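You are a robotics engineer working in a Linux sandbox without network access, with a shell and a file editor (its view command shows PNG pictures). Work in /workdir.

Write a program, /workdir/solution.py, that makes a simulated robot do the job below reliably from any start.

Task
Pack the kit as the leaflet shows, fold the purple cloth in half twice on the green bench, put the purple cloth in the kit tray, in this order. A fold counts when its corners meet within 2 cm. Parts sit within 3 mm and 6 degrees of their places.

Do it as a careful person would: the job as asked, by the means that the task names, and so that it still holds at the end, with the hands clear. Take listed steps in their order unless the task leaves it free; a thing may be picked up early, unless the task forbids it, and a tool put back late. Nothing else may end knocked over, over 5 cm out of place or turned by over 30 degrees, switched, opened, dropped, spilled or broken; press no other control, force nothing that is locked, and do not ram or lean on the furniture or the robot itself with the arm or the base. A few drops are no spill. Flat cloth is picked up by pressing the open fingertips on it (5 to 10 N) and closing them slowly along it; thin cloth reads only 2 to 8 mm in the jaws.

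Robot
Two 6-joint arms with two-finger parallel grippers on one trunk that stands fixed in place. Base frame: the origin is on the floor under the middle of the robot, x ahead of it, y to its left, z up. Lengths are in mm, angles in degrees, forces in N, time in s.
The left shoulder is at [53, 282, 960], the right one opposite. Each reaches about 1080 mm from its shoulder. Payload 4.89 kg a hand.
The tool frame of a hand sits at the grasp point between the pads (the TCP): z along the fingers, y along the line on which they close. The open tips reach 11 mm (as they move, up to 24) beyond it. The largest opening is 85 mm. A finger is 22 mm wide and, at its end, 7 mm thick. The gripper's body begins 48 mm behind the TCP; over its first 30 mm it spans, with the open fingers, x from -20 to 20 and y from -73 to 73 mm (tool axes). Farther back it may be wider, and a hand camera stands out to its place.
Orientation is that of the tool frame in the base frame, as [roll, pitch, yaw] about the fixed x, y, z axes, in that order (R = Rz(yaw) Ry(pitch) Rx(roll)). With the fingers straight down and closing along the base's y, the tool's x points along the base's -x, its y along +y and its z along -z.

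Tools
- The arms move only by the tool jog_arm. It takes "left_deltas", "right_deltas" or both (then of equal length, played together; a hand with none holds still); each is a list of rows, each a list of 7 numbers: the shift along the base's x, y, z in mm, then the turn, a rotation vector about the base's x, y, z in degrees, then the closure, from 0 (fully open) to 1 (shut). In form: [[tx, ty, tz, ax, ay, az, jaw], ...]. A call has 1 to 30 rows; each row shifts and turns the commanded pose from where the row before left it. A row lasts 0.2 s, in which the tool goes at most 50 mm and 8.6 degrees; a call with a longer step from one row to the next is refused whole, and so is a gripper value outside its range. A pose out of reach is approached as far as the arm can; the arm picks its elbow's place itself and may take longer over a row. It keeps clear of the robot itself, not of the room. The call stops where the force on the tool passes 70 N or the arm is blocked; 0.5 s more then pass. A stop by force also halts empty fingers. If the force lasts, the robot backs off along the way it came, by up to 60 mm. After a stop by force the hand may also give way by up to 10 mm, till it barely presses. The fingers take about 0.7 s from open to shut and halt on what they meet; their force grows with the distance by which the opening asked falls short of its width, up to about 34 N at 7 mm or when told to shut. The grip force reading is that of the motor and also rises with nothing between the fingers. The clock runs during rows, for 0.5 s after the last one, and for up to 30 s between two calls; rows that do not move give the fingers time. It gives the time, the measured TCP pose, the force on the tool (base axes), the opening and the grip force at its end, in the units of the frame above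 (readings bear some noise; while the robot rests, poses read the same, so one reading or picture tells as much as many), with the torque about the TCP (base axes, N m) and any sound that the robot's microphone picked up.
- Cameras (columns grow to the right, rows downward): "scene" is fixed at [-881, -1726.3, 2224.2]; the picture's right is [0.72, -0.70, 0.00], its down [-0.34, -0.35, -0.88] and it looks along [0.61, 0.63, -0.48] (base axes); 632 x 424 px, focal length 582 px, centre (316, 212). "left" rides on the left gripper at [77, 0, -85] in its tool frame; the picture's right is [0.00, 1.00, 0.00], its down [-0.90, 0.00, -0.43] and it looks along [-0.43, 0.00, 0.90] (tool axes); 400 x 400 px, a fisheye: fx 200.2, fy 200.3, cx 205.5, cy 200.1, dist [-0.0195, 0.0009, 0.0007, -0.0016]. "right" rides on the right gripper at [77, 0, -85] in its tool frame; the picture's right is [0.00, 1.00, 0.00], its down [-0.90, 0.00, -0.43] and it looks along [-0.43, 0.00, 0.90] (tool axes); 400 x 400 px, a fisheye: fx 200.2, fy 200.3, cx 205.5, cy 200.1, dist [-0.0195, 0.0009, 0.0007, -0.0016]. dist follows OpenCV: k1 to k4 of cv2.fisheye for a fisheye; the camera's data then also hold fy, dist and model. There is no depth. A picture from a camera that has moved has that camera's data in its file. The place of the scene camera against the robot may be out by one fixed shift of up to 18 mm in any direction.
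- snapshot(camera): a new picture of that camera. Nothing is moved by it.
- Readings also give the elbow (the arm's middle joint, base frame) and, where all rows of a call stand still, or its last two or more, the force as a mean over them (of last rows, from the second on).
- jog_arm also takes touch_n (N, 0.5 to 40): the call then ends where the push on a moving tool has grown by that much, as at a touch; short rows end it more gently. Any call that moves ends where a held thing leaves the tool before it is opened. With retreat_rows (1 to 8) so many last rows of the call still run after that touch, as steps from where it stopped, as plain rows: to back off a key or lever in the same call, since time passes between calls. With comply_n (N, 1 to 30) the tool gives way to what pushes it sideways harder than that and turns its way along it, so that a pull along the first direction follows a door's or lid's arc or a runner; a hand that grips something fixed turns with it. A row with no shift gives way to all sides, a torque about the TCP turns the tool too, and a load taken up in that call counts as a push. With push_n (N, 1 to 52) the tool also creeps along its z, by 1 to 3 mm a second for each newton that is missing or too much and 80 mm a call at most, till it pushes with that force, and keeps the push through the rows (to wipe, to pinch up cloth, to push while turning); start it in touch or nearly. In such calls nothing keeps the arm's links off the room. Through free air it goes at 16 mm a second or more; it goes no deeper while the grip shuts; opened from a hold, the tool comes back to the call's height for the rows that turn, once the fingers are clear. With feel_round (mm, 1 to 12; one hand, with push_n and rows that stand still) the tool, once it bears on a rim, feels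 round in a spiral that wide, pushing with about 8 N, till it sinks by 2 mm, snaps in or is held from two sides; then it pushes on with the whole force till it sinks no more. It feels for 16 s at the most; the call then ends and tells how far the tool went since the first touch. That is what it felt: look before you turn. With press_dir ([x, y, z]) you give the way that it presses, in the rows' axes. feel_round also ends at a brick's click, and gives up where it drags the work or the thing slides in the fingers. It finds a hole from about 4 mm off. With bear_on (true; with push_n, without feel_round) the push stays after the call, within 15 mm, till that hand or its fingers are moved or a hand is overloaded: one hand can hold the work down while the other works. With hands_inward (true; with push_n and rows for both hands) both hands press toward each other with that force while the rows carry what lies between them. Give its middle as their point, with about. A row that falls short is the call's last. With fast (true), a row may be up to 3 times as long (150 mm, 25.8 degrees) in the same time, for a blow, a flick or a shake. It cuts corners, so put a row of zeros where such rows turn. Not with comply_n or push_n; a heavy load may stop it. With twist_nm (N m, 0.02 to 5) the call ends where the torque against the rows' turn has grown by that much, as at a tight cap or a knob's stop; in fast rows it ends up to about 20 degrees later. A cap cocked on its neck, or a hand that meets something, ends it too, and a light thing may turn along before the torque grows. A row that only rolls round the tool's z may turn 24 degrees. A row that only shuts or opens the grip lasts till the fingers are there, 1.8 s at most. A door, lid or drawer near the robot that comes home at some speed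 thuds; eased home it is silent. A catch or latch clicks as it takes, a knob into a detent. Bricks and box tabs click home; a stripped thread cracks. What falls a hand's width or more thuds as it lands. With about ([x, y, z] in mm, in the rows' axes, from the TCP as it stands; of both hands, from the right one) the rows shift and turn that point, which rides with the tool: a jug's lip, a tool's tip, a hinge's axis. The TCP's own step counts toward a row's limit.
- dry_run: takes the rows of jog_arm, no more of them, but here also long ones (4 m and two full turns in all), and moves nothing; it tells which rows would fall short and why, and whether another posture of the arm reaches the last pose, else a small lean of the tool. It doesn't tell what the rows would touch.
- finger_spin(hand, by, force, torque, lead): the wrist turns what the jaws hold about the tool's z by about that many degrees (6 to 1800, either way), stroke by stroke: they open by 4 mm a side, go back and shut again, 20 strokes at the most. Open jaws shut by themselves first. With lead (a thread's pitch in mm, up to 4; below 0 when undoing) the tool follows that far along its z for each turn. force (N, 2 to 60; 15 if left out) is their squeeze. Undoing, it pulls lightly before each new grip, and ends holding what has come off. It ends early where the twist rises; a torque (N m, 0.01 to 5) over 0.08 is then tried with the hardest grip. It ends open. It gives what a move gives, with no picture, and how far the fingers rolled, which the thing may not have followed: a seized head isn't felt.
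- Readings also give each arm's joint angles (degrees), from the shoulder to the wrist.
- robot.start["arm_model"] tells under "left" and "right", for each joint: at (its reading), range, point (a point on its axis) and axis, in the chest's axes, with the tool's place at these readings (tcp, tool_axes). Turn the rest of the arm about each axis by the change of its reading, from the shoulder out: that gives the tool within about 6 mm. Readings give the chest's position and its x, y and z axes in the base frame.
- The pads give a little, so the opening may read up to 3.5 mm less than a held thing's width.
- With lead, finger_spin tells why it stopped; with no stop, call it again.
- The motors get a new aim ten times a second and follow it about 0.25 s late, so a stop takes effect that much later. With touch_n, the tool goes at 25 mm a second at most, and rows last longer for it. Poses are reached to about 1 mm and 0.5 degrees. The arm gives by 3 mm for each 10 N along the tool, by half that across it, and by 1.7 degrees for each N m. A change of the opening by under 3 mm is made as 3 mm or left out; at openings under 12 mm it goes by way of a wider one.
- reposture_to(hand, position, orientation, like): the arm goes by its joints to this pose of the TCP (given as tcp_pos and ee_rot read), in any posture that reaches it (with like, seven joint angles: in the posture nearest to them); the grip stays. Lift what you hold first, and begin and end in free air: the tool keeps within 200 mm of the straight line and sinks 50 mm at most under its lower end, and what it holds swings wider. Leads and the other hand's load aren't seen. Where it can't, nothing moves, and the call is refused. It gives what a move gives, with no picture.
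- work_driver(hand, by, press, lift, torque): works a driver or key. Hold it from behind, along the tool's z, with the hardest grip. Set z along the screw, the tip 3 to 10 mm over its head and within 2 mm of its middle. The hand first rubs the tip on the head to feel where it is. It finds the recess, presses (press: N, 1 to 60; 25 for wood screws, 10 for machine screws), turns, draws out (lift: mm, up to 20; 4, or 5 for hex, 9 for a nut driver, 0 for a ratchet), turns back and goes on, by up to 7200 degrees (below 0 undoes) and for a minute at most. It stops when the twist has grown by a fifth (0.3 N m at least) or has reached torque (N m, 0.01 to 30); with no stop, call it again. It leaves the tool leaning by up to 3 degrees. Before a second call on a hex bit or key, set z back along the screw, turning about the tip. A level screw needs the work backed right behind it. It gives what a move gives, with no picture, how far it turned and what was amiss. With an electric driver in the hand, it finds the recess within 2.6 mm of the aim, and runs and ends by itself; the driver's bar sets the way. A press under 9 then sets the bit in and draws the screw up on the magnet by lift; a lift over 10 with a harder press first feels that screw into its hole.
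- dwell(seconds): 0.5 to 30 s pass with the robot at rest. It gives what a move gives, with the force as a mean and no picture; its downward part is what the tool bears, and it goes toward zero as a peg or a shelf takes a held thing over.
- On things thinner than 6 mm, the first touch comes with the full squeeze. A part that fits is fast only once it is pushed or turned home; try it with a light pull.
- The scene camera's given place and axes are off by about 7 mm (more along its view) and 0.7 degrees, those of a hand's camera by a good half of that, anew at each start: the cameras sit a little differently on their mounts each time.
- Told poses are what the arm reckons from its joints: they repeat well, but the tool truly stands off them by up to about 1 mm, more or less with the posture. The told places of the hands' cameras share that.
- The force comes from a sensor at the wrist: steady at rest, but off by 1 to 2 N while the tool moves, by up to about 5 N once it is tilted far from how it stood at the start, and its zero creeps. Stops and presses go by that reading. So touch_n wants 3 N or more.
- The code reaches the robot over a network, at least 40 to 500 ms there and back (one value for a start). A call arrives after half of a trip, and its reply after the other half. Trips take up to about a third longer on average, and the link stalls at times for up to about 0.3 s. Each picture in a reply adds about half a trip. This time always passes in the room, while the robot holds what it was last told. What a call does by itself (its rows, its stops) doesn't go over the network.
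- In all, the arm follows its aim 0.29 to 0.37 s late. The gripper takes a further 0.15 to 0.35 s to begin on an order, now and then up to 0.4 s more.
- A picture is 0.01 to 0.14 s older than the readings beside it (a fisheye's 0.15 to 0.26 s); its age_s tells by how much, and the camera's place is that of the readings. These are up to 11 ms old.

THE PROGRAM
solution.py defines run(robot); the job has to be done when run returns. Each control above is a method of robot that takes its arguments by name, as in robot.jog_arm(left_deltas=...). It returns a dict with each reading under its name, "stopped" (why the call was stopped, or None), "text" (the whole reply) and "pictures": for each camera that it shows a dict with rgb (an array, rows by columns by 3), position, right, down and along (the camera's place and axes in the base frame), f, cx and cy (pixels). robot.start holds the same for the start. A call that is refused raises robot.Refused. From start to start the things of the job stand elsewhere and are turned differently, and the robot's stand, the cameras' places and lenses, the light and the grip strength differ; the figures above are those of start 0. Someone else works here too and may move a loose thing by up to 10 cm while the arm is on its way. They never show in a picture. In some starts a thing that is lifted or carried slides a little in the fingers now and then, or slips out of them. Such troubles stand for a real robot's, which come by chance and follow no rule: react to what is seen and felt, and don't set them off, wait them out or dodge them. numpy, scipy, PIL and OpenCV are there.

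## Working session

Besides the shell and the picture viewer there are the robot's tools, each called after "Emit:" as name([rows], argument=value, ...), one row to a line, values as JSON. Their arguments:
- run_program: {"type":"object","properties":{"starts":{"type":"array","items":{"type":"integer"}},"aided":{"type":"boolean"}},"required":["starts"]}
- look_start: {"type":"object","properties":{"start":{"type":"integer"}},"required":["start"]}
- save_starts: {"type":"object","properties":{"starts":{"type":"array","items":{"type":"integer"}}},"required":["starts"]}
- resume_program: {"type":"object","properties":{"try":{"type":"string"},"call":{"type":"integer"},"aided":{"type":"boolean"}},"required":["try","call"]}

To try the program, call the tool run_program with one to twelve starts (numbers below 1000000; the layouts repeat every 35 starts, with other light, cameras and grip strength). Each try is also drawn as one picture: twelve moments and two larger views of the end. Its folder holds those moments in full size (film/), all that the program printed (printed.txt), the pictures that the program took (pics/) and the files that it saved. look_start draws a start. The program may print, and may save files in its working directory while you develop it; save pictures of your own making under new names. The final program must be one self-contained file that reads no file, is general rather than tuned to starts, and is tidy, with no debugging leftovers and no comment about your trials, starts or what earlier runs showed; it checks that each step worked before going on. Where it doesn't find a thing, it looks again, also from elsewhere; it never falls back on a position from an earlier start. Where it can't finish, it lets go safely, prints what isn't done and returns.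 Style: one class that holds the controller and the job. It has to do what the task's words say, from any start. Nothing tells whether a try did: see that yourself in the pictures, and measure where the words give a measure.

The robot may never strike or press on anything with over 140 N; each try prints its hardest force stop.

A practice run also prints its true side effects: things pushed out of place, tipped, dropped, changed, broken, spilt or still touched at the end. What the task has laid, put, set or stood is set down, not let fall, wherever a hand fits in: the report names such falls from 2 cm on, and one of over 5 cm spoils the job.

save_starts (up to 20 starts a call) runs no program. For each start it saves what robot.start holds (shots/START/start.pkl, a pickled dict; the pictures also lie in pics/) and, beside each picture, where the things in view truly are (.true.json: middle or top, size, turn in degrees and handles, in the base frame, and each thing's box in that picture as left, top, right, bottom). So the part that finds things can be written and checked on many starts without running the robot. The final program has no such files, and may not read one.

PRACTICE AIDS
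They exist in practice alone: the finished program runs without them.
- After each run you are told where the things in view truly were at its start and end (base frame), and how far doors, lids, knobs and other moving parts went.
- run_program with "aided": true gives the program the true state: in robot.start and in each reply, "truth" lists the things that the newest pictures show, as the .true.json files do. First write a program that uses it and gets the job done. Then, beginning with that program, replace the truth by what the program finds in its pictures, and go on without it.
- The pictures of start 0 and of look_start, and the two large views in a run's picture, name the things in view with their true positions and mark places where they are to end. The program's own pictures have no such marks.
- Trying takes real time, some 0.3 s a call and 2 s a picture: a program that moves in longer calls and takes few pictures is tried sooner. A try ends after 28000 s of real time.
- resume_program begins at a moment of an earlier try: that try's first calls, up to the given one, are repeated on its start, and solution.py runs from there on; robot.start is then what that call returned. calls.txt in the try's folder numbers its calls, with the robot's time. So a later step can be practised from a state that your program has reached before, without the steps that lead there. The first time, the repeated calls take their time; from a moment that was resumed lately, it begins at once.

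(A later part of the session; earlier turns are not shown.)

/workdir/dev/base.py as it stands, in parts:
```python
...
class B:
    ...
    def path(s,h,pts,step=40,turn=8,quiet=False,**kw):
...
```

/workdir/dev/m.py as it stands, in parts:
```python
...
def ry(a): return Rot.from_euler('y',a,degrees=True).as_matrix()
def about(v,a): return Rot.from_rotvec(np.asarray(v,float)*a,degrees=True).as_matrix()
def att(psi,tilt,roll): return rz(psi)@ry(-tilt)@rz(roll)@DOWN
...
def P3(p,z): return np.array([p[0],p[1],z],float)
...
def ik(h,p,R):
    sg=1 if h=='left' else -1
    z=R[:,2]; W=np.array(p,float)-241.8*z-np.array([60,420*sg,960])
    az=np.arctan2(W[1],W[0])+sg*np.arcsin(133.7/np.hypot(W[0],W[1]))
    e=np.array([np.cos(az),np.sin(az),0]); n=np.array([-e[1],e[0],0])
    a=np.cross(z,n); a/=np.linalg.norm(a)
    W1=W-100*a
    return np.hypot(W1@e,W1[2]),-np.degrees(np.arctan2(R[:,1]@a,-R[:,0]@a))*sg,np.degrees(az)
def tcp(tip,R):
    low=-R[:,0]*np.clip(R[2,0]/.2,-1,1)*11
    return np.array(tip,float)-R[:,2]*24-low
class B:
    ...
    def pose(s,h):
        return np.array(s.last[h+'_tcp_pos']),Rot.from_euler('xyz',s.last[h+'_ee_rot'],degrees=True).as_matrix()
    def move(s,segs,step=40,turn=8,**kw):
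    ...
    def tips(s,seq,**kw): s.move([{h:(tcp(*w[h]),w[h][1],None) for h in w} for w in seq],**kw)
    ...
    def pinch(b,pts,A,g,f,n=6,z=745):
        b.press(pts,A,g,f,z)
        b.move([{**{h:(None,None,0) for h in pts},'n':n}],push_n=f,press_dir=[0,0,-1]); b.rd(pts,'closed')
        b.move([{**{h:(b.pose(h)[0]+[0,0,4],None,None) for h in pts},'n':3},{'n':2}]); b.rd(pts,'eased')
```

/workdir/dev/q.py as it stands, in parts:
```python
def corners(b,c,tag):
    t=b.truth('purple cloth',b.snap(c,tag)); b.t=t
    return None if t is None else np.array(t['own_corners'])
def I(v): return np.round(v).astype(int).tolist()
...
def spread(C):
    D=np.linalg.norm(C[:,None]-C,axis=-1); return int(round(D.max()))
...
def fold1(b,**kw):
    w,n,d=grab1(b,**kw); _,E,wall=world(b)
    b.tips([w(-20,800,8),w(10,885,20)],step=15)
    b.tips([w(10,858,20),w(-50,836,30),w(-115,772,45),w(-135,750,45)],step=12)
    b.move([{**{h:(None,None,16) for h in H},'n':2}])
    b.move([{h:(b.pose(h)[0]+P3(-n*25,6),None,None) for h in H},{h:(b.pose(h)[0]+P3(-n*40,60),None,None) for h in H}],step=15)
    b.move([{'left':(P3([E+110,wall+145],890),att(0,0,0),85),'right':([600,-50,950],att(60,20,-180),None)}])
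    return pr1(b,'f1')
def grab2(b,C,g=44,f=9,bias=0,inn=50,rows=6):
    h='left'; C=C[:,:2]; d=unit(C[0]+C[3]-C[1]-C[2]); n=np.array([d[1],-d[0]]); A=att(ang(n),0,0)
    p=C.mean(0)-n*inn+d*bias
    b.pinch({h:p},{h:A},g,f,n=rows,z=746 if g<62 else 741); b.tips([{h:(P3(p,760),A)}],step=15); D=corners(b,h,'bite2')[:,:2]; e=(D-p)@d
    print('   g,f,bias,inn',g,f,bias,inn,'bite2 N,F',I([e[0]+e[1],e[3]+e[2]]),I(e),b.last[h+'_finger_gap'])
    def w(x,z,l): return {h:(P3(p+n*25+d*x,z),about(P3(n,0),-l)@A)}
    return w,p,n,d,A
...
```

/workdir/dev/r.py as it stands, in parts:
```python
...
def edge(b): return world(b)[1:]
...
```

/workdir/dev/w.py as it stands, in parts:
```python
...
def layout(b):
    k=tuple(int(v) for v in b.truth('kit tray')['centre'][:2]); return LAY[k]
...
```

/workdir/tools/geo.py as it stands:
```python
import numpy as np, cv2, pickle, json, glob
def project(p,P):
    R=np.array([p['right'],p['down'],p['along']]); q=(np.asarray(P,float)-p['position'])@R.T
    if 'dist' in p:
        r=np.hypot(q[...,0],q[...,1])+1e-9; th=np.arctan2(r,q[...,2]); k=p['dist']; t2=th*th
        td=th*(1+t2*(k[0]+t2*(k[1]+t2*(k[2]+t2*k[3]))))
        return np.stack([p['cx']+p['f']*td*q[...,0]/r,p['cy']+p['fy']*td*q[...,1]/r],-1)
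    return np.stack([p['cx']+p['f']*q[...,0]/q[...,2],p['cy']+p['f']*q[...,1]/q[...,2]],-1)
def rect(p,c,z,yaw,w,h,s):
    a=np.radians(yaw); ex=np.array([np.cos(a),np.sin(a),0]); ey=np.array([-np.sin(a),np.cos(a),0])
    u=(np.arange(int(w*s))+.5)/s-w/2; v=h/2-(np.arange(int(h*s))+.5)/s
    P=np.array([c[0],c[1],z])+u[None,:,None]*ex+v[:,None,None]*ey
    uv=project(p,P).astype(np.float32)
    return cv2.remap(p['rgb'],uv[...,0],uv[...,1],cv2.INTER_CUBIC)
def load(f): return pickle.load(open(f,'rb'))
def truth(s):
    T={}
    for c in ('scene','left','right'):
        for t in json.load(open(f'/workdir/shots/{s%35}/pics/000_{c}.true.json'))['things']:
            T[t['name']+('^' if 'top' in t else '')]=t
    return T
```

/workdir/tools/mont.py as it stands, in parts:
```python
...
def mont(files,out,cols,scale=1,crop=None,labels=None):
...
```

Emit:
run_program(starts=[21,22,10,1,14,6,25,19], aided=true)

```text
start 21: the program ran to its end; ended at 104 s after 47 calls; force stops 0; side effects: none; picture: runs/030_start21/film.png
truly, at the start (base frame, mm): kit tray middle [772.0, 56.0, 769.0], turned -94.0 degrees; short black spool middle [687.0, -272.0, 766.0], turned 71.0 degrees; short red spool middle [807.0, -346.0, 766.0], turned 11.0 degrees; short teal spool middle [834.0, -208.0, 766.0], turned 9.0 degrees; short purple spool middle [638.0, -180.0, 766.0], turned 80.0 degrees; short white spool middle [645.0, -344.0, 766.0], turned -116.0 degrees; yellow bead tube middle [753.0, -266.0, 768.0], turned -42.0 degrees; pink bead tube middle [795.0, -103.0, 768.0], turned -164.0 degrees; blue bead tube middle [888.0, -270.0, 768.0], turned 97.0 degrees; orange bead tube middle [848.0, -114.0, 768.0], turned 116.0 degrees; green bead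 tube middle [749.0, -113.0, 768.0], turned 20.0 degrees; purple cloth middle [789.0, 372.0, 741.0], its own corners [[635.0, 491.0, 741.0], [666.0, 233.0, 741.0], [929.0, 259.0, 741.0], [898.0, 516.0, 741.0]], 100% lying open; green bench top [875.0, 260.0, 740.0], turned -90.0 degrees; kit tray top [713.0, 61.0, 745.0], turned -94.0 degrees
truly, at the end (base frame, mm): kit tray middle [772.0, 56.0, 769.0], turned -94.0 degrees; short black spool middle [687.0, -272.0, 766.0], turned 71.0 degrees; short red spool middle [807.0, -346.0, 766.0], turned 11.0 degrees; short teal spool middle [834.0, -208.0, 766.0], turned 9.0 degrees; short purple spool middle [638.0, -180.0, 766.0], turned 80.0 degrees; short white spool middle [645.0, -344.0, 766.0], turned -116.0 degrees; yellow bead tube middle [753.0, -266.0, 768.0], turned -42.0 degrees; pink bead tube middle [795.0, -103.0, 768.0], turned -164.0 degrees; orange bead tube middle [848.0, -114.0, 768.0], turned 116.0 degrees; green bead tube middle [749.0, -113.0, 768.0], turned 20.0 degrees; purple cloth middle [696.0, 360.0, 740.0], its own corners [[834.0, 298.0, 741.0], [588.0, 295.0, 717.0], [581.0, 298.0, 716.0], [826.0, 301.0, 742.0]], 50% lying open; green bench top [875.0, 260.0, 740.0], turned -90.0 degrees; kit tray top [713.0, 61.0, 745.0], turned -94.0 degrees
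lean 18 bite [5, 2] [-112, -113, 111, 107] [2.0, 1.6]
   f1 [4, 7, -1] [4, 6, 0]
   spun [8, -3, -1] [7, -3, 0]
REACH ['left hand out of reach, approached as far as the arm can']
REACH ['left hand out of reach, approached as far as the arm can']
REACH ['left hand out of reach, approached as far as the arm can']
   took 44.1 [-3.6, 0.4, -2.3]
   bite 6 far [0, 3, 0] held [-246, -3, -24]
   laid 254 x [127, -119, -126, 119] y [0, -3, 0, 3] z [0, -24, -24, 1] 0.5
REACH ['left hand out of reach, approached as far as the arm can']
   f2 254 x [127, -119, -126, 119] y [0, -3, 0, 3] z [0, -24, -25, 1] 0.5

start 22: the program ran to its end; ended at 103 s after 47 calls; force stops 0; side effects: none; picture: runs/030_start22/film.png
truly, at the start (base frame, mm): kit tray middle [789.0, 42.0, 769.0], turned -92.0 degrees; short black spool middle [701.0, -171.0, 766.0], turned -118.0 degrees; short red spool middle [790.0, -185.0, 766.0], turned -44.0 degrees; short teal spool middle [885.0, -313.0, 766.0], turned 133.0 degrees; short purple spool middle [740.0, -249.0, 766.0], turned 4.0 degrees; short white spool middle [827.0, -249.0, 766.0], turned 83.0 degrees; yellow bead tube middle [772.0, -314.0, 768.0], turned -156.0 degrees; pink bead tube middle [708.0, -324.0, 768.0], turned -134.0 degrees; blue bead tube middle [913.0, -121.0, 768.0], turned 41.0 degrees; orange bead tube middle [800.0, -116.0, 768.0], turned -177.0 degrees; green bead tube middle [888.0, -185.0, 768.0], turned -43.0 degrees; purple cloth middle [814.0, 339.0, 741.0], its own corners [[677.0, 478.0, 741.0], [675.0, 218.0, 741.0], [938.0, 209.0, 741.0], [942.0, 468.0, 741.0]], 100% lying open; green bench top [875.0, 260.0, 740.0], turned -90.0 degrees; kit tray top [730.0, 44.0, 745.0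], turned -92.0 degrees
truly, at the end (base frame, mm): kit tray middle [789.0, 42.0, 769.0], turned -92.0 degrees; short black spool middle [701.0, -171.0, 766.0], turned -118.0 degrees; short red spool middle [790.0, -185.0, 766.0], turned -44.0 degrees; short teal spool middle [885.0, -313.0, 766.0], turned 133.0 degrees; short purple spool middle [740.0, -249.0, 766.0], turned 4.0 degrees; short white spool middle [827.0, -249.0, 766.0], turned 83.0 degrees; yellow bead tube middle [772.0, -314.0, 768.0], turned -156.0 degrees; pink bead tube middle [708.0, -324.0, 768.0], turned -134.0 degrees; blue bead tube middle [913.0, -121.0, 768.0], turned 41.0 degrees; orange bead tube middle [800.0, -116.0, 768.0], turned -177.0 degrees; green bead tube middle [888.0, -185.0, 768.0], turned -43.0 degrees; purple cloth middle [697.0, 340.0, 740.0], its own corners [[833.0, 278.0, 741.0], [587.0, 275.0, 717.0], [583.0, 277.0, 718.0], [828.0, 282.0, 742.0]], 50% lying open; green bench top [875.0, 260.0, 740.0], turned -90.0 degrees; kit tray top [730.0, 44.0, 745.0], turned -92.0 degrees
lean 14 bite [11, 0] [-117, -114, 114, 106] [2.0, 1.6]
   f1 [4, 6, -1] [2, 2, 0]
   spun [5, -4, -1] [4, -2, -1]
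REACH ['left hand out of reach, approached as far as the arm can']
REACH ['left hand out of reach, approached as far as the arm can']
REACH ['left hand out of reach, approached as far as the arm can']
   took 43.9 [-6.3, 1.1, 3.6]
   bite 5 far [0, 4, 0] held [-246, -4, -24]
   laid 251 x [125, -121, -125, 120] y [0, -3, -1, 4] z [0, -24, -23, 1] 0.5
REACH ['left hand out of reach, approached as far as the arm can']
   f2 251 x [125, -121, -125, 120] y [0, -3, -1, 4] z [0, -24, -23, 1] 0.5

start 10: the program ran to its end; ended at 90 s after 47 calls; force stops 0; side effects: none; picture: runs/030_start10/film.png
truly, at the start (base frame, mm): kit tray middle [791.0, 38.0, 769.0], turned -93.0 degrees; short black spool middle [895.0, -338.0, 766.0], turned 108.0 degrees; short red spool middle [867.0, -175.0, 766.0], turned 143.0 degrees; short teal spool middle [695.0, -344.0, 766.0], turned 77.0 degrees; short purple spool middle [648.0, -268.0, 766.0], turned 132.0 degrees; short white spool middle [841.0, -240.0, 766.0], turned 33.0 degrees; yellow bead tube middle [751.0, -342.0, 768.0], turned 59.0 degrees; pink bead tube middle [799.0, -136.0, 768.0], turned 101.0 degrees; blue bead tube middle [728.0, -138.0, 768.0], turned -158.0 degrees; orange bead tube middle [622.0, -151.0, 768.0], turned 170.0 degrees; green bead tube middle [780.0, -206.0, 768.0], turned 111.0 degrees; purple cloth middle [824.0, 363.0, 741.0], its own corners [[697.0, 511.0, 741.0], [677.0, 252.0, 741.0], [939.0, 225.0, 741.0], [960.0, 484.0, 741.0]], 100% lying open; green bench top [875.0, 260.0, 740.0], turned -90.0 degrees; kit tray top [732.0, 41.0, 745.0], turned -93.0 degrees
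truly, at the end (base frame, mm): kit tray middle [791.0, 38.0, 769.0], turned -93.0 degrees; short black spool middle [895.0, -338.0, 766.0], turned 108.0 degrees; short red spool middle [867.0, -175.0, 766.0], turned 143.0 degrees; short teal spool middle [695.0, -344.0, 766.0], turned 77.0 degrees; short purple spool middle [648.0, -268.0, 766.0], turned 132.0 degrees; short white spool middle [841.0, -240.0, 766.0], turned 33.0 degrees; yellow bead tube middle [751.0, -342.0, 768.0], turned 59.0 degrees; pink bead tube middle [799.0, -136.0, 768.0], turned 101.0 degrees; blue bead tube middle [728.0, -138.0, 768.0], turned -158.0 degrees; orange bead tube middle [622.0, -151.0, 768.0], turned 170.0 degrees; green bead tube middle [780.0, -206.0, 768.0], turned 111.0 degrees; purple cloth middle [697.0, 338.0, 740.0], its own corners [[833.0, 276.0, 741.0], [587.0, 272.0, 717.0], [582.0, 276.0, 718.0], [828.0, 279.0, 742.0]], 51% lying open; green bench top [875.0, 260.0, 740.0], turned -90.0 degrees; kit tray top [732.0, 41.0, 745.0], turned -93.0 degrees
lean 14 bite [10, 4] [-118, -114, 110, 108] [1.7, 1.7]
   f1 [4, 5, -1] [4, 4, 0]
   spun [5, -3, -1] [5, -4, -1]
REACH ['left hand out of reach, approached as far as the arm can']
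REACH ['left hand out of reach, approached as far as the arm can']
REACH ['left hand out of reach, approached as far as the arm can']
   took 43.9 [0.3, -2.7, 3.1]
   bite 6 far [0, 4, 0] held [-246, -4, -24]
   laid 252 x [126, -120, -126, 120] y [0, -4, 0, 3] z [0, -24, -23, 1] 0.51
REACH ['left hand out of reach, approached as far as the arm can']
   f2 252 x [126, -120, -126, 120] y [0, -4, 0, 3] z [0, -24, -23, 1] 0.51

start 1: the program ran to its end; ended at 93 s after 47 calls; force stops 0; side effects: none; picture: runs/030_start1/film.png
truly, at the start (base frame, mm): kit tray middle [843.0, 102.0, 769.0], turned -89.0 degrees; short black spool middle [767.0, -217.0, 766.0], turned 97.0 degrees; short red spool middle [715.0, -76.0, 766.0], turned 35.0 degrees; short teal spool middle [851.0, -225.0, 766.0], turned 170.0 degrees; short purple spool middle [852.0, -59.0, 766.0], turned -93.0 degrees; short white spool middle [896.0, -139.0, 766.0], turned 13.0 degrees; yellow bead tube middle [943.0, -86.0, 768.0], turned 76.0 degrees; pink bead tube middle [680.0, -253.0, 768.0], turned -59.0 degrees; blue bead tube middle [693.0, -130.0, 768.0], turned -16.0 degrees; orange bead tube middle [941.0, -188.0, 768.0], turned -2.0 degrees; green bead tube middle [706.0, -196.0, 768.0], turned -98.0 degrees; purple cloth middle [845.0, 407.0, 741.0], its own corners [[691.0, 527.0, 741.0], [721.0, 269.0, 742.0], [984.0, 294.0, 741.0], [955.0, 551.0, 741.0]], 100% lying open; green bench top [925.0, 310.0, 740.0], turned -90.0 degrees; kit tray top [784.0, 101.0, 745.0], turned -89.0 degrees
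truly, at the end (base frame, mm): kit tray middle [843.0, 102.0, 769.0], turned -89.0 degrees; short black spool middle [767.0, -217.0, 766.0], turned 97.0 degrees; short red spool middle [715.0, -76.0, 766.0], turned 35.0 degrees; short teal spool middle [851.0, -225.0, 766.0], turned 170.0 degrees; short purple spool middle [852.0, -59.0, 766.0], turned -93.0 degrees; short white spool middle [896.0, -139.0, 766.0], turned 13.0 degrees; yellow bead tube middle [943.0, -86.0, 768.0], turned 76.0 degrees; pink bead tube middle [680.0, -253.0, 768.0], turned -59.0 degrees; blue bead tube middle [693.0, -130.0, 768.0], turned -16.0 degrees; orange bead tube middle [941.0, -188.0, 768.0], turned -2.0 degrees; green bead tube middle [706.0, -196.0, 768.0], turned -98.0 degrees; purple cloth middle [747.0, 399.0, 740.0], its own corners [[884.0, 336.0, 741.0], [647.0, 338.0, 715.0], [634.0, 334.0, 717.0], [878.0, 340.0, 742.0]], 51% lying open; green bench top [925.0, 310.0, 740.0], turned -90.0 degrees; kit tray top [784.0, 101.0, 745.0], turned -89.0 degrees
   pressed t6 |z 754.0 g 80.3 gf 1 Fz 3.9
lean 48 bite [10, 14] [-118, -124, 110, 108] [2.4, 1.5]
   f1 [5, 5, -1] [-4, 4, 0]
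   spun [6, -4, -1] [14, 3, -2]
REACH ['left hand out of reach, approached as far as the arm can']
REACH ['left hand out of reach, approached as far as the arm can']
   took 12.8 [0.5, -1.4, 2.2]
   bite 0 far [0, 2, 0] held [-240, -2, -26]
   laid 251 x [123, -114, -127, 117] y [-1, 1, -3, 3] z [0, -26, -24, 1] 0.51
REACH ['left hand out of reach, approached as far as the arm can']
   f2 251 x [123, -114, -127, 117] y [-1, 1, -3, 3] z [0, -26, -24, 1] 0.51

start 14: the program ran to its end; ended at 127 s after 62 calls; force stops 0; side effects: none; picture: runs/030_start14/film.png
truly, at the start (base frame, mm): kit tray middle [772.0, 44.0, 769.0], turned -100.0 degrees; short black spool middle [847.0, -203.0, 766.0], turned 176.0 degrees; short red spool middle [694.0, -265.0, 766.0], turned 50.0 degrees; short teal spool middle [904.0, -302.0, 766.0], turned -45.0 degrees; short purple spool middle [842.0, -143.0, 766.0], turned -133.0 degrees; short white spool middle [654.0, -327.0, 766.0], turned 8.0 degrees; yellow bead tube middle [749.0, -264.0, 768.0], turned 109.0 degrees; pink bead tube middle [798.0, -281.0, 768.0], turned -26.0 degrees; blue bead tube middle [760.0, -161.0, 768.0], turned -152.0 degrees; orange bead tube middle [675.0, -194.0, 768.0], turned 180.0 degrees; green bead tube middle [748.0, -218.0, 768.0], turned -75.0 degrees; purple cloth middle [783.0, 332.0, 741.0], its own corners [[637.0, 463.0, 741.0], [650.0, 203.0, 741.0], [914.0, 210.0, 741.0], [902.0, 470.0, 741.0]], 100% lying open; green bench top [875.0, 260.0, 740.0], turned -90.0 degrees; kit tray top [714.0, 54.0, 745.0], turned -100.0 degrees
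truly, at the end (base frame, mm): kit tray middle [772.0, 44.0, 769.0], turned -100.0 degrees; short black spool middle [847.0, -203.0, 766.0], turned 176.0 degrees; short red spool middle [694.0, -265.0, 766.0], turned 50.0 degrees; short teal spool middle [904.0, -302.0, 766.0], turned -45.0 degrees; short purple spool middle [842.0, -143.0, 766.0], turned -133.0 degrees; short white spool middle [654.0, -327.0, 766.0], turned 8.0 degrees; yellow bead tube middle [749.0, -264.0, 768.0], turned 109.0 degrees; pink bead tube middle [798.0, -281.0, 768.0], turned -26.0 degrees; blue bead tube middle [760.0, -161.0, 768.0], turned -152.0 degrees; orange bead tube middle [675.0, -194.0, 768.0], turned 180.0 degrees; green bead tube middle [748.0, -218.0, 768.0], turned -75.0 degrees; purple cloth middle [623.0, 358.0, 742.0], its own corners [[590.0, 309.0, 695.0], [576.0, 309.0, 721.0], [576.0, 312.0, 722.0], [590.0, 308.0, 719.0]], 22% lying open; green bench top [875.0, 260.0, 740.0], turned -90.0 degrees; kit tray top [714.0, 54.0, 745.0], turned -100.0 degrees; class kit leaflet middle [1053.0, -100.0, 873.0], turned -90.0 degrees
lean 18 bite [6, 2] [-114, -113, 111, 108] [1.9, 1.6]
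   f1 [3, 7, -1] [2, 6, 0]
   g,f,bias,inn 85 9 -3 35 bite2 N,F [29, 7] [106, -77, -85, 92] 3.8
   hang 30 x [2, 2, 1, -6] y [2, -5, -7, 9] z [0, 28, 29, 25] 0.12
   laid 12 x [3, -1, -4, 2] y [-1, 0, -3, 4] z [0, 8, 8, 0] 0.21
   f2 12 x [4, -1, -4, 2] y [0, -1, -2, 4] z [0, 8, 8, 0] 0.24
   edge 31 x [7, -7, -7, 7] y [0, 0, 2, -2] z [-46, -20, -19, -22] 0.22
REACH ['left hand out of reach, approached as far as the arm can']
REACH ['left hand out of reach, approached as far as the arm can']
REACH ['left hand out of reach, approached as far as the arm can']
   took 43.5 [-1.7, 0.3, 1.1]
   hang3 31 x [7, -7, -7, 7] y [0, 0, 2, -2] z [-46, -20, -19, -22] 0.22
   laid3 31 x [7, -7, -7, 7] y [0, 0, 2, -2] z [-46, -20, -19, -22] 0.22
   f3 31 x [7, -7, -7, 7] y [0, 0, 2, -2] z [-46, -20, -19, -22] 0.22
   bite 7 in tray [-91, 304] 779.0

start 6: the program ran to its end; ended at 85 s after 37 calls; force stops 0; side effects: none; picture: runs/030_start6/film.png
truly, at the start (base frame, mm): kit tray middle [830.0, 59.0, 769.0], turned -89.0 degrees; short black spool middle [931.0, -146.0, 766.0], turned 156.0 degrees; short red spool middle [837.0, -202.0, 766.0], turned 90.0 degrees; short teal spool middle [833.0, -123.0, 766.0], turned -69.0 degrees; short purple spool middle [706.0, -272.0, 766.0], turned 120.0 degrees; short white spool middle [929.0, -294.0, 766.0], turned -123.0 degrees; yellow bead tube middle [694.0, -192.0, 768.0], turned 175.0 degrees; pink bead tube middle [945.0, -220.0, 768.0], turned -1.0 degrees; blue bead tube middle [753.0, -367.0, 768.0], turned 132.0 degrees; orange bead tube middle [704.0, -147.0, 768.0], turned 87.0 degrees; green bead tube middle [764.0, -269.0, 768.0], turned -136.0 degrees; purple cloth middle [851.0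, 364.0, 741.0], its own corners [[701.0, 489.0, 741.0], [724.0, 231.0, 741.0], [986.0, 245.0, 741.0], [966.0, 504.0, 741.0]], 100% lying open; green bench top [925.0, 260.0, 740.0], turned -90.0 degrees; kit tray top [771.0, 58.0, 745.0], turned -89.0 degrees
truly, at the end (base frame, mm): kit tray middle [830.0, 59.0, 769.0], turned -89.0 degrees; short black spool middle [931.0, -146.0, 766.0], turned 156.0 degrees; short red spool middle [837.0, -202.0, 766.0], turned 90.0 degrees; short teal spool middle [833.0, -123.0, 766.0], turned -69.0 degrees; short purple spool middle [706.0, -272.0, 766.0], turned 120.0 degrees; short white spool middle [929.0, -294.0, 766.0], turned -123.0 degrees; yellow bead tube middle [694.0, -192.0, 768.0], turned 175.0 degrees; pink bead tube middle [945.0, -220.0, 768.0], turned -1.0 degrees; blue bead tube middle [753.0, -367.0, 768.0], turned 132.0 degrees; orange bead tube middle [704.0, -147.0, 768.0], turned 87.0 degrees; green bead tube middle [764.0, -269.0, 768.0], turned -136.0 degrees; purple cloth middle [759.0, 401.0, 751.0], its own corners [[826.0, 347.0, 741.0], [812.0, 339.0, 741.0], [813.0, 331.0, 741.0], [830.0, 380.0, 742.0]], 25% lying open; green bench top [925.0, 260.0, 740.0], turned -90.0 degrees; kit tray top [771.0, 58.0, 745.0], turned -89.0 degrees
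lean 34 bite [8, 3] [-116, -113, 110, 108] [1.7, 1.7]
   f1 [2, 8, -1] [3, 7, 0]
   g,f,bias,inn 85 9 -3 35 bite2 N,F [15, -3] [87, -72, -82, 79] 2.9
   hang 57 x [8, -8, -2, 4] y [10, -11, -26, 28] z [29, 36, 34, 52] 0.12
   laid 48 x [3, -8, -7, 11] y [-4, -9, -16, 29] z [0, 0, 0, 0] 0.23
   f2 52 x [6, -8, -7, 10] y [-2, -10, -18, 31] z [0, 0, 0, 1] 0.25

start 25: the program ran to its end; ended at 102 s after 37 calls; force stops 0; side effects: none; picture: runs/030_start25/film.png
truly, at the start (base frame, mm): kit tray middle [821.0, 39.0, 769.0], turned -92.0 degrees; short black spool middle [845.0, -254.0, 766.0], turned 76.0 degrees; short red spool middle [821.0, -130.0, 766.0], turned 60.0 degrees; short teal spool middle [925.0, -278.0, 766.0], turned 150.0 degrees; short purple spool middle [829.0, -193.0, 766.0], turned -101.0 degrees; short white spool middle [766.0, -347.0, 766.0], turned -102.0 degrees; yellow bead tube middle [710.0, -299.0, 768.0], turned 76.0 degrees; pink bead tube middle [741.0, -187.0, 768.0], turned 136.0 degrees; blue bead tube middle [758.0, -289.0, 768.0], turned 88.0 degrees; orange bead tube middle [758.0, -125.0, 768.0], turned -109.0 degrees; green bead tube middle [838.0, -311.0, 768.0], turned 94.0 degrees; purple cloth middle [806.0, 372.0, 741.0], its own corners [[666.0, 508.0, 741.0], [669.0, 247.0, 741.0], [933.0, 244.0, 741.0], [931.0, 503.0, 741.0]], 100% lying open; green bench top [925.0, 260.0, 740.0], turned -90.0 degrees; kit tray top [762.0, 41.0, 745.0], turned -92.0 degrees
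truly, at the end (base frame, mm): kit tray middle [821.0, 39.0, 769.0], turned -92.0 degrees; short black spool middle [845.0, -254.0, 766.0], turned 76.0 degrees; short red spool middle [821.0, -130.0, 766.0], turned 60.0 degrees; short teal spool middle [925.0, -278.0, 766.0], turned 150.0 degrees; short purple spool middle [829.0, -193.0, 766.0], turned -101.0 degrees; short white spool middle [766.0, -347.0, 766.0], turned -102.0 degrees; yellow bead tube middle [710.0, -299.0, 768.0], turned 76.0 degrees; pink bead tube middle [741.0, -187.0, 768.0], turned 136.0 degrees; blue bead tube middle [758.0, -289.0, 768.0], turned 88.0 degrees; orange bead tube middle [758.0, -125.0, 768.0], turned -109.0 degrees; green bead tube middle [838.0, -311.0, 768.0], turned 94.0 degrees; purple cloth middle [748.0, 400.0, 746.0], its own corners [[786.0, 305.0, 741.0], [800.0, 331.0, 741.0], [816.0, 345.0, 741.0], [790.0, 338.0, 741.0]], 30% lying open; green bench top [925.0, 260.0, 740.0], turned -90.0 degrees; kit tray top [762.0, 41.0, 745.0], turned -92.0 degrees
lean 32 bite [6, 10] [-114, -115, 105, 108] [1.6, 1.6]
   f1 [3, 9, -1] [6, 7, 1]
   g,f,bias,inn 85 9 -3 45 bite2 N,F [23, 5] [104, -81, -85, 90] 7.4
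   hang 67 x [-8, 6, 19, -17] y [24, -9, -28, 13] z [0, 22, 33, 19] 0.12
   laid 49 x [-12, 2, 18, -8] y [-25, 1, 15, 8] z [0, 0, 0, 0] 0.28
   f2 50 x [-12, 2, 18, -8] y [-25, 1, 15, 8] z [0, 0, 0, 0] 0.3

start 19: the program ran to its end; ended at 135 s after 62 calls; force stops 0; side effects: none; picture: runs/030_start19/film.png
truly, at the start (base frame, mm): kit tray middle [794.0, 153.0, 769.0], turned -89.0 degrees; short black spool middle [906.0, -82.0, 766.0], turned -172.0 degrees; short red spool middle [666.0, -83.0, 766.0], turned 117.0 degrees; short teal spool middle [812.0, -11.0, 766.0], turned -9.0 degrees; short purple spool middle [735.0, -158.0, 766.0], turned 8.0 degrees; short white spool middle [835.0, -136.0, 766.0], turned 156.0 degrees; yellow bead tube middle [717.0, -101.0, 768.0], turned 90.0 degrees; pink bead tube middle [649.0, -212.0, 768.0], turned -147.0 degrees; blue bead tube middle [745.0, -23.0, 768.0], turned -159.0 degrees; orange bead tube middle [877.0, -223.0, 768.0], turned 124.0 degrees; green bead tube middle [896.0, -8.0, 768.0], turned -170.0 degrees; purple cloth middle [820.0, 468.0, 741.0], its own corners [[729.0, 640.0, 741.0], [651.0, 392.0, 741.0], [900.0, 307.0, 741.0], [979.0, 555.0, 741.0]], 100% lying open; green bench top [875.0, 360.0, 740.0], turned -90.0 degrees; kit tray top [735.0, 152.0, 745.0], turned -89.0 degrees
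truly, at the end (base frame, mm): kit tray middle [794.0, 153.0, 769.0], turned -89.0 degrees; short black spool middle [906.0, -82.0, 766.0], turned -172.0 degrees; short red spool middle [666.0, -83.0, 766.0], turned 117.0 degrees; short teal spool middle [812.0, -11.0, 766.0], turned -9.0 degrees; short purple spool middle [735.0, -158.0, 766.0], turned 8.0 degrees; short white spool middle [835.0, -136.0, 766.0], turned 156.0 degrees; yellow bead tube middle [717.0, -101.0, 768.0], turned 90.0 degrees; pink bead tube middle [649.0, -212.0, 768.0], turned -147.0 degrees; blue bead tube middle [745.0, -23.0, 768.0], turned -159.0 degrees; orange bead tube middle [877.0, -223.0, 768.0], turned 124.0 degrees; green bead tube middle [896.0, -8.0, 768.0], turned -170.0 degrees; purple cloth middle [630.0, 451.0, 744.0], its own corners [[566.0, 384.0, 723.0], [576.0, 392.0, 731.0], [575.0, 381.0, 730.0], [576.0, 406.0, 727.0]], 27% lying open; green bench top [875.0, 360.0, 740.0], turned -90.0 degrees; kit tray top [735.0, 152.0, 745.0], turned -89.0 degrees; class kit leaflet middle [1053.0, 0.0, 873.0], turned -90.0 degrees
lean 46 bite [9, 10] [-116, -126, 116, 107] [2.1, 1.2]
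   f1 [4, 6, -1] [-7, 5, 0]
   g,f,bias,inn 85 9 -3 25 bite2 N,F [18, 9] [101, -82, -83, 93] 9.6
   hang 21 x [10, 0, 2, -10] y [0, -2, -3, 5] z [20, 32, 32, 24] 0.12
   laid 25 x [8, -1, 9, -15] y [-9, 3, 6, -1] z [0, 1, 0, 0] 0.26
   f2 25 x [8, -2, 10, -16] y [-8, 4, 5, 0] z [0, 1, 0, 0] 0.28
   edge 25 x [-7, 3, 2, 3] y [-7, 1, -10, 15] z [-18, -10, -11, -14] 0.27
REACH ['left hand out of reach, approached as far as the arm can']
REACH ['left hand out of reach, approached as far as the arm can']
REACH ['left hand out of reach, approached as far as the arm can']
   took 44.1 [-0.2, -0.6, -1.2]
   hang3 25 x [-7, 3, 2, 3] y [-7, 1, -10, 15] z [-18, -10, -11, -14] 0.27
   laid3 25 x [-7, 3, 2, 3] y [-7, 1, -10, 15] z [-18, -10, -11, -14] 0.27
   f3 25 x [-7, 3, 2, 3] y [-7, 1, -10, 15] z [-18, -10, -11, -14] 0.27
   bite 17 in tray [-105, 299] 770.0
```

```bash
cd /workdir; cat > tools/vw5.py <<'E'
import sys,glob; sys.path[:0]=['/workdir/tools']
from geo import *; from mont import mont
# vw5.py RUN scale starts(comma) cam_tag... (full pictures; right camera turned upright)
ims=[];labs=[]
for s in sys.argv[3].split(','):
    for tag in sys.argv[4:]:
        fs=sorted(glob.glob(f'/workdir/runs/{sys.argv[1]}_start{s}/v*_{tag}.pkl'))
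        im=load(fs[-1])['rgb'] if fs else np.zeros((400,400,3),np.uint8)
        ims.append(np.ascontiguousarray(im[::-1,::-1][70:370,50:350] if tag.startswith('right') else im[30:330,50:350])); labs.append(f'{s} {tag}')
n=len(sys.argv[4:]); mont(ims,'/workdir/tmp/a.png',n if n>3 else 2*n if n>1 else 6,float(sys.argv[2]),labels=labs)
E
python tools/vw5.py 030 0.9 14,6,25,19 left_bite2 left_hang right_hang right_mid left_f2 right_under
python - <<'E'
import sys; sys.path[:0]=['/workdir/tools']
from geo import *
import glob
for s in (21,1):
  for f in sorted(glob.glob(f'/workdir/runs/030_start{s}/v*.pkl'))[3:9]:
    r=load(f)['read']; print(f[-22:],r['left_tcp_pos'],r['left_ee_rot'],r['left_joint angles'],r['left_elbow'])
E
```

```text
t21/v004_left_spun.pkl [727.0, 358.2, 877.7] [-179.8, -0.1, 179.8] [-6.3, 31.4, 0.0, 89.8, 121.0, 89.8, -6.6] [280.9, 437.1, 1322.8]
1/v005_right_under.pkl [526.7, 328.8, 801.4] [-116.5, 3.9, -94.8] [-12.8, 61.8, 0.0, 147.9, 272.4, 76.1, 78.5] [427.1, 496.1, 1161.2]
21/v006_left_under.pkl [526.7, 328.8, 801.4] [-116.5, 3.9, -94.8] [-12.8, 61.8, 0.0, 147.9, 272.4, 76.1, 78.5] [427.1, 496.1, 1161.2]
21/v007_right_took.pkl [530.9, 329.3, 798.9] [-115.8, 4.0, -94.7] [-12.7, 62.5, 0.0, 146.9, 272.8, 76.0, 78.7] [428.9, 496.1, 1156.0]
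1/v008_right_arc75.pkl [663.1, 329.4, 862.2] [-167.5, -0.3, -90.2] [-4.7, 22.8, 0.0, 111.8, 147.1, 88.6, 85.2] [225.0, 427.1, 1352.1]
/v009_right_arc150.pkl [809.3, 329.0, 816.9] [165.0, 0.2, -89.8] [-3.0, 53.5, 0.0, 56.8, 95.4, 90.9, 87.3] [402.0, 430.8, 1212.9]
rt1/v004_left_spun.pkl [776.5, 397.9, 876.9] [-180.0, 0.1, 179.6] [-9.0, 37.0, 0.0, 80.5, 117.6, 90.0, -9.4] [314.1, 452.7, 1299.1]
1/v005_right_under.pkl [626.5, 381.6, 764.8] [-104.9, -0.1, -90.2] [-17.2, 70.2, 0.0, 127.7, 272.2, 73.2, 85.5] [444.0, 530.8, 1104.1]
t1/v006_left_under.pkl [626.5, 381.6, 764.8] [-104.9, -0.1, -90.2] [-17.2, 70.2, 0.0, 127.7, 272.2, 73.2, 85.5] [444.0, 530.8, 1104.1]
t1/v007_right_took.pkl [623.1, 381.5, 756.2] [-105.3, 0.2, -90.0] [-17.1, 71.5, 0.0, 127.4, 272.9, 73.5, 85.2] [447.0, 531.9, 1095.1]
1/v008_right_arc75.pkl [711.8, 381.3, 835.7] [-167.6, 0.0, -89.9] [-9.2, 29.9, 0.0, 105.2, 147.3, 88.0, 81.1] [269.9, 446.9, 1329.2]
/v009_right_arc150.pkl [863.5, 381.4, 801.9] [164.6, 0.0, -90.1] [-6.3, 63.3, 0.0, 39.8, 87.8, 91.7, 83.8] [438.2, 455.0, 1151.0]
```

View /workdir/tmp/a.png

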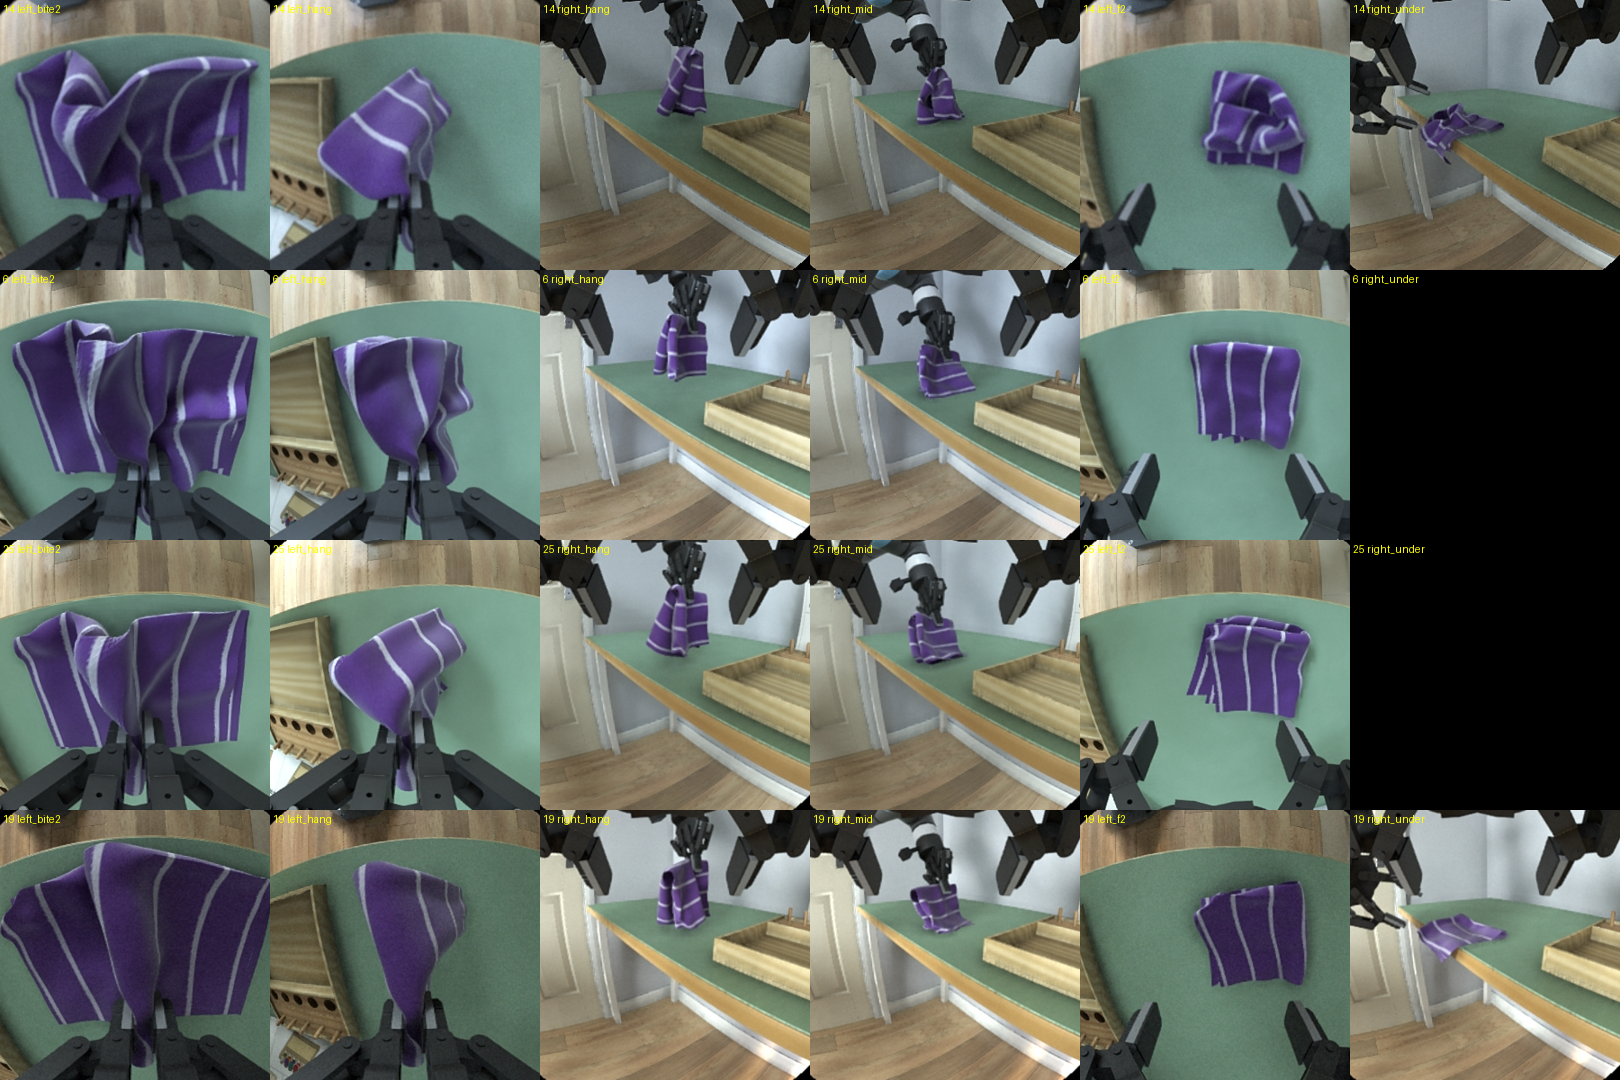

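```bash
cd /workdir; cat > dev/s.py <<'E'
def prc(b,tag,n,d):
    C=corners(b,'left',tag); M=C-C.mean(0); z=I(C[:,2]-741)
    print('  ',tag,spread(C),'a',I(M[:,:2]@n),'l',I(M[:,:2]@d),*(['z',z] if max(z)>5 or min(z)<-2 else []),b.t['lies_open']); return C
def lay_y(b,p,n,d,A,sg,u,style):
    def w(x,z,l): return {L:(P3(p+n*25-sg*d*x,z),about(P3(n,0),sg*l)@A)}
    b.tips([w(0,830,0),w(80,885-u,-10)],step=15)
    if style=='old': b.tips([w(80,852-u,-10),w(20,826-u,-25),w(-35+u,770,-45),w(-52+u,753,-45)],step=10)
    else: b.tips([w(130,875-u,-15),w(40,826-u,-30),w(-35+u,770,-45),w(-52+u,753,-45)],step=10)
    return prc(b,style+'%+d'%sg,n,d)
def lay_e(b,A,sg,u,z=752):
    E,wall=edge(b); y=wall+150+sg*25; A=att(90*sg,0,0)
    def w(x,z,l): return {L:(P3([E+x,y],z),ry(l)@A)}
    q=b.pose(L)[0]; b.move([{L:(P3(q,900),None,None)}],step=15)
    b.tips([w(-30,870,0),w(-30,z+10,10)],step=20)
    b.tips([w(10,z+6,25),w(130-u,z,35)],step=10)
    return prc(b,'edge%+d'%sg,np.array([0,sg*1.]),np.array([-sg*1.,0]))
def back(b,p,A):
    q=b.pose(L)[0]; b.move([{L:(P3(q,890),None,None)},{L:(P3(p,900),A,None)}],step=15)
def hop(b,C,g,way,off,tag,f=9):
    k=C[:,:2].mean(0); c=np.array(b.t['centre'][:2]); sx,sy=np.sign(k-c); a0=0 if way=='y' else -90; A=att(a0,0,0)
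    p=c+np.array([sx*off[0],sy*off[1]]); X,Y=np.array([1.,0]),np.array([0,1.])
    b.pinch({L:p},{L:A},g,f,n=12,z=747); print('   hop',g,way,off,'gap',b.last['left_finger_gap'])
    b.tips([{L:(P3(p,800),A)},{L:(P3(p,850),A)}],step=12); prc(b,'hang'+tag,X,Y)
    b.tips([{L:(P3(p,754),A)}],step=10)
    b.move([{L:(None,None,None),'n':5}],push_n=5,press_dir=[0,0,-1])
    b.move([{L:(None,None,g),'n':14}],push_n=5,press_dir=[0,0,-1]); q=b.pose(L)[0]
    b.move([{L:(q+[0,0,40],None,None)},{L:(P3(c+[30,0],880),att(0,0,0),85)}],step=20); return prc(b,'hop'+tag,X,Y)
E
cat > dev/c21.py <<'E'
def run(robot):
    b=B(robot); k=layout(b)
    g,bias,inn,hp={21:(85,0,35,(70,'y',(0,0))),22:(85,3,35,(70,'x',(0,0))),10:(85,6,35,(85,'y',(25,0))),14:(85,3,20,(85,'x',(0,25))),6:(85,3,50,(70,'y',(35,0))),25:(70,3,35,(70,'x',(0,35))),19:(60,3,35,(60,'y',(35,10))),5:(85,3,35,(60,'x',(10,35)))}[k]
    C=fold1(b,dx=(6.5,-2)); w,p,n,d,A=grab2(b,C,g,9,bias,inn,rows=12); u=(g-44)/2
    lay_y(b,p,n,d,A,-1,u,'old'); lay_y(b,p,n,d,A,-1,u,'long'); lay_y(b,p+d*40,n,d,A,1,u,'old')
    lay_e(b,A,-1,u); back(b,p,A); lay_e(b,A,1,u); lay_e(b,A,1,u)
    b.move([{L:(None,None,20),'n':2}]); q=b.pose(L)[0]
    b.move([{L:(q+[25+u*.5,0,8+u],None,None)},{L:(q+[25+u*.5,0,60],att(90,0,0),None)}],step=15)
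    b.move([{L:(q+[-10,-25,110],att(0,0,0),85)}]); C=prc(b,'f2',np.array([0,1.]),np.array([-1.,0]))
    hop(b,C,*hp,'1')
E
cat dev/m.py dev/w.py dev/q.py dev/r.py dev/s.py dev/c21.py > solution.py; python - <<'E'
exec(open('/workdir/solution.py').read())
for x in (752,702,562):
  for sg in (1,-1):
    R=ry(35)@att(90*sg,0,0); print(R[:,2].round(2),np.round(ik('left',tcp([x,400,752],R),R)))
E
```

```text
[-0.57  0.   -0.82] [755.  84.   8.]
[-0.57  0.   -0.82] [755. -96.   8.]
[-0.57  0.   -0.82] [704.  83.   8.]
[-0.57  0.   -0.82] [704. -97.   8.]
[-0.57  0.   -0.82] [563.  82.  10.]
[-0.57  0.   -0.82] [563. -98.  10.]
```

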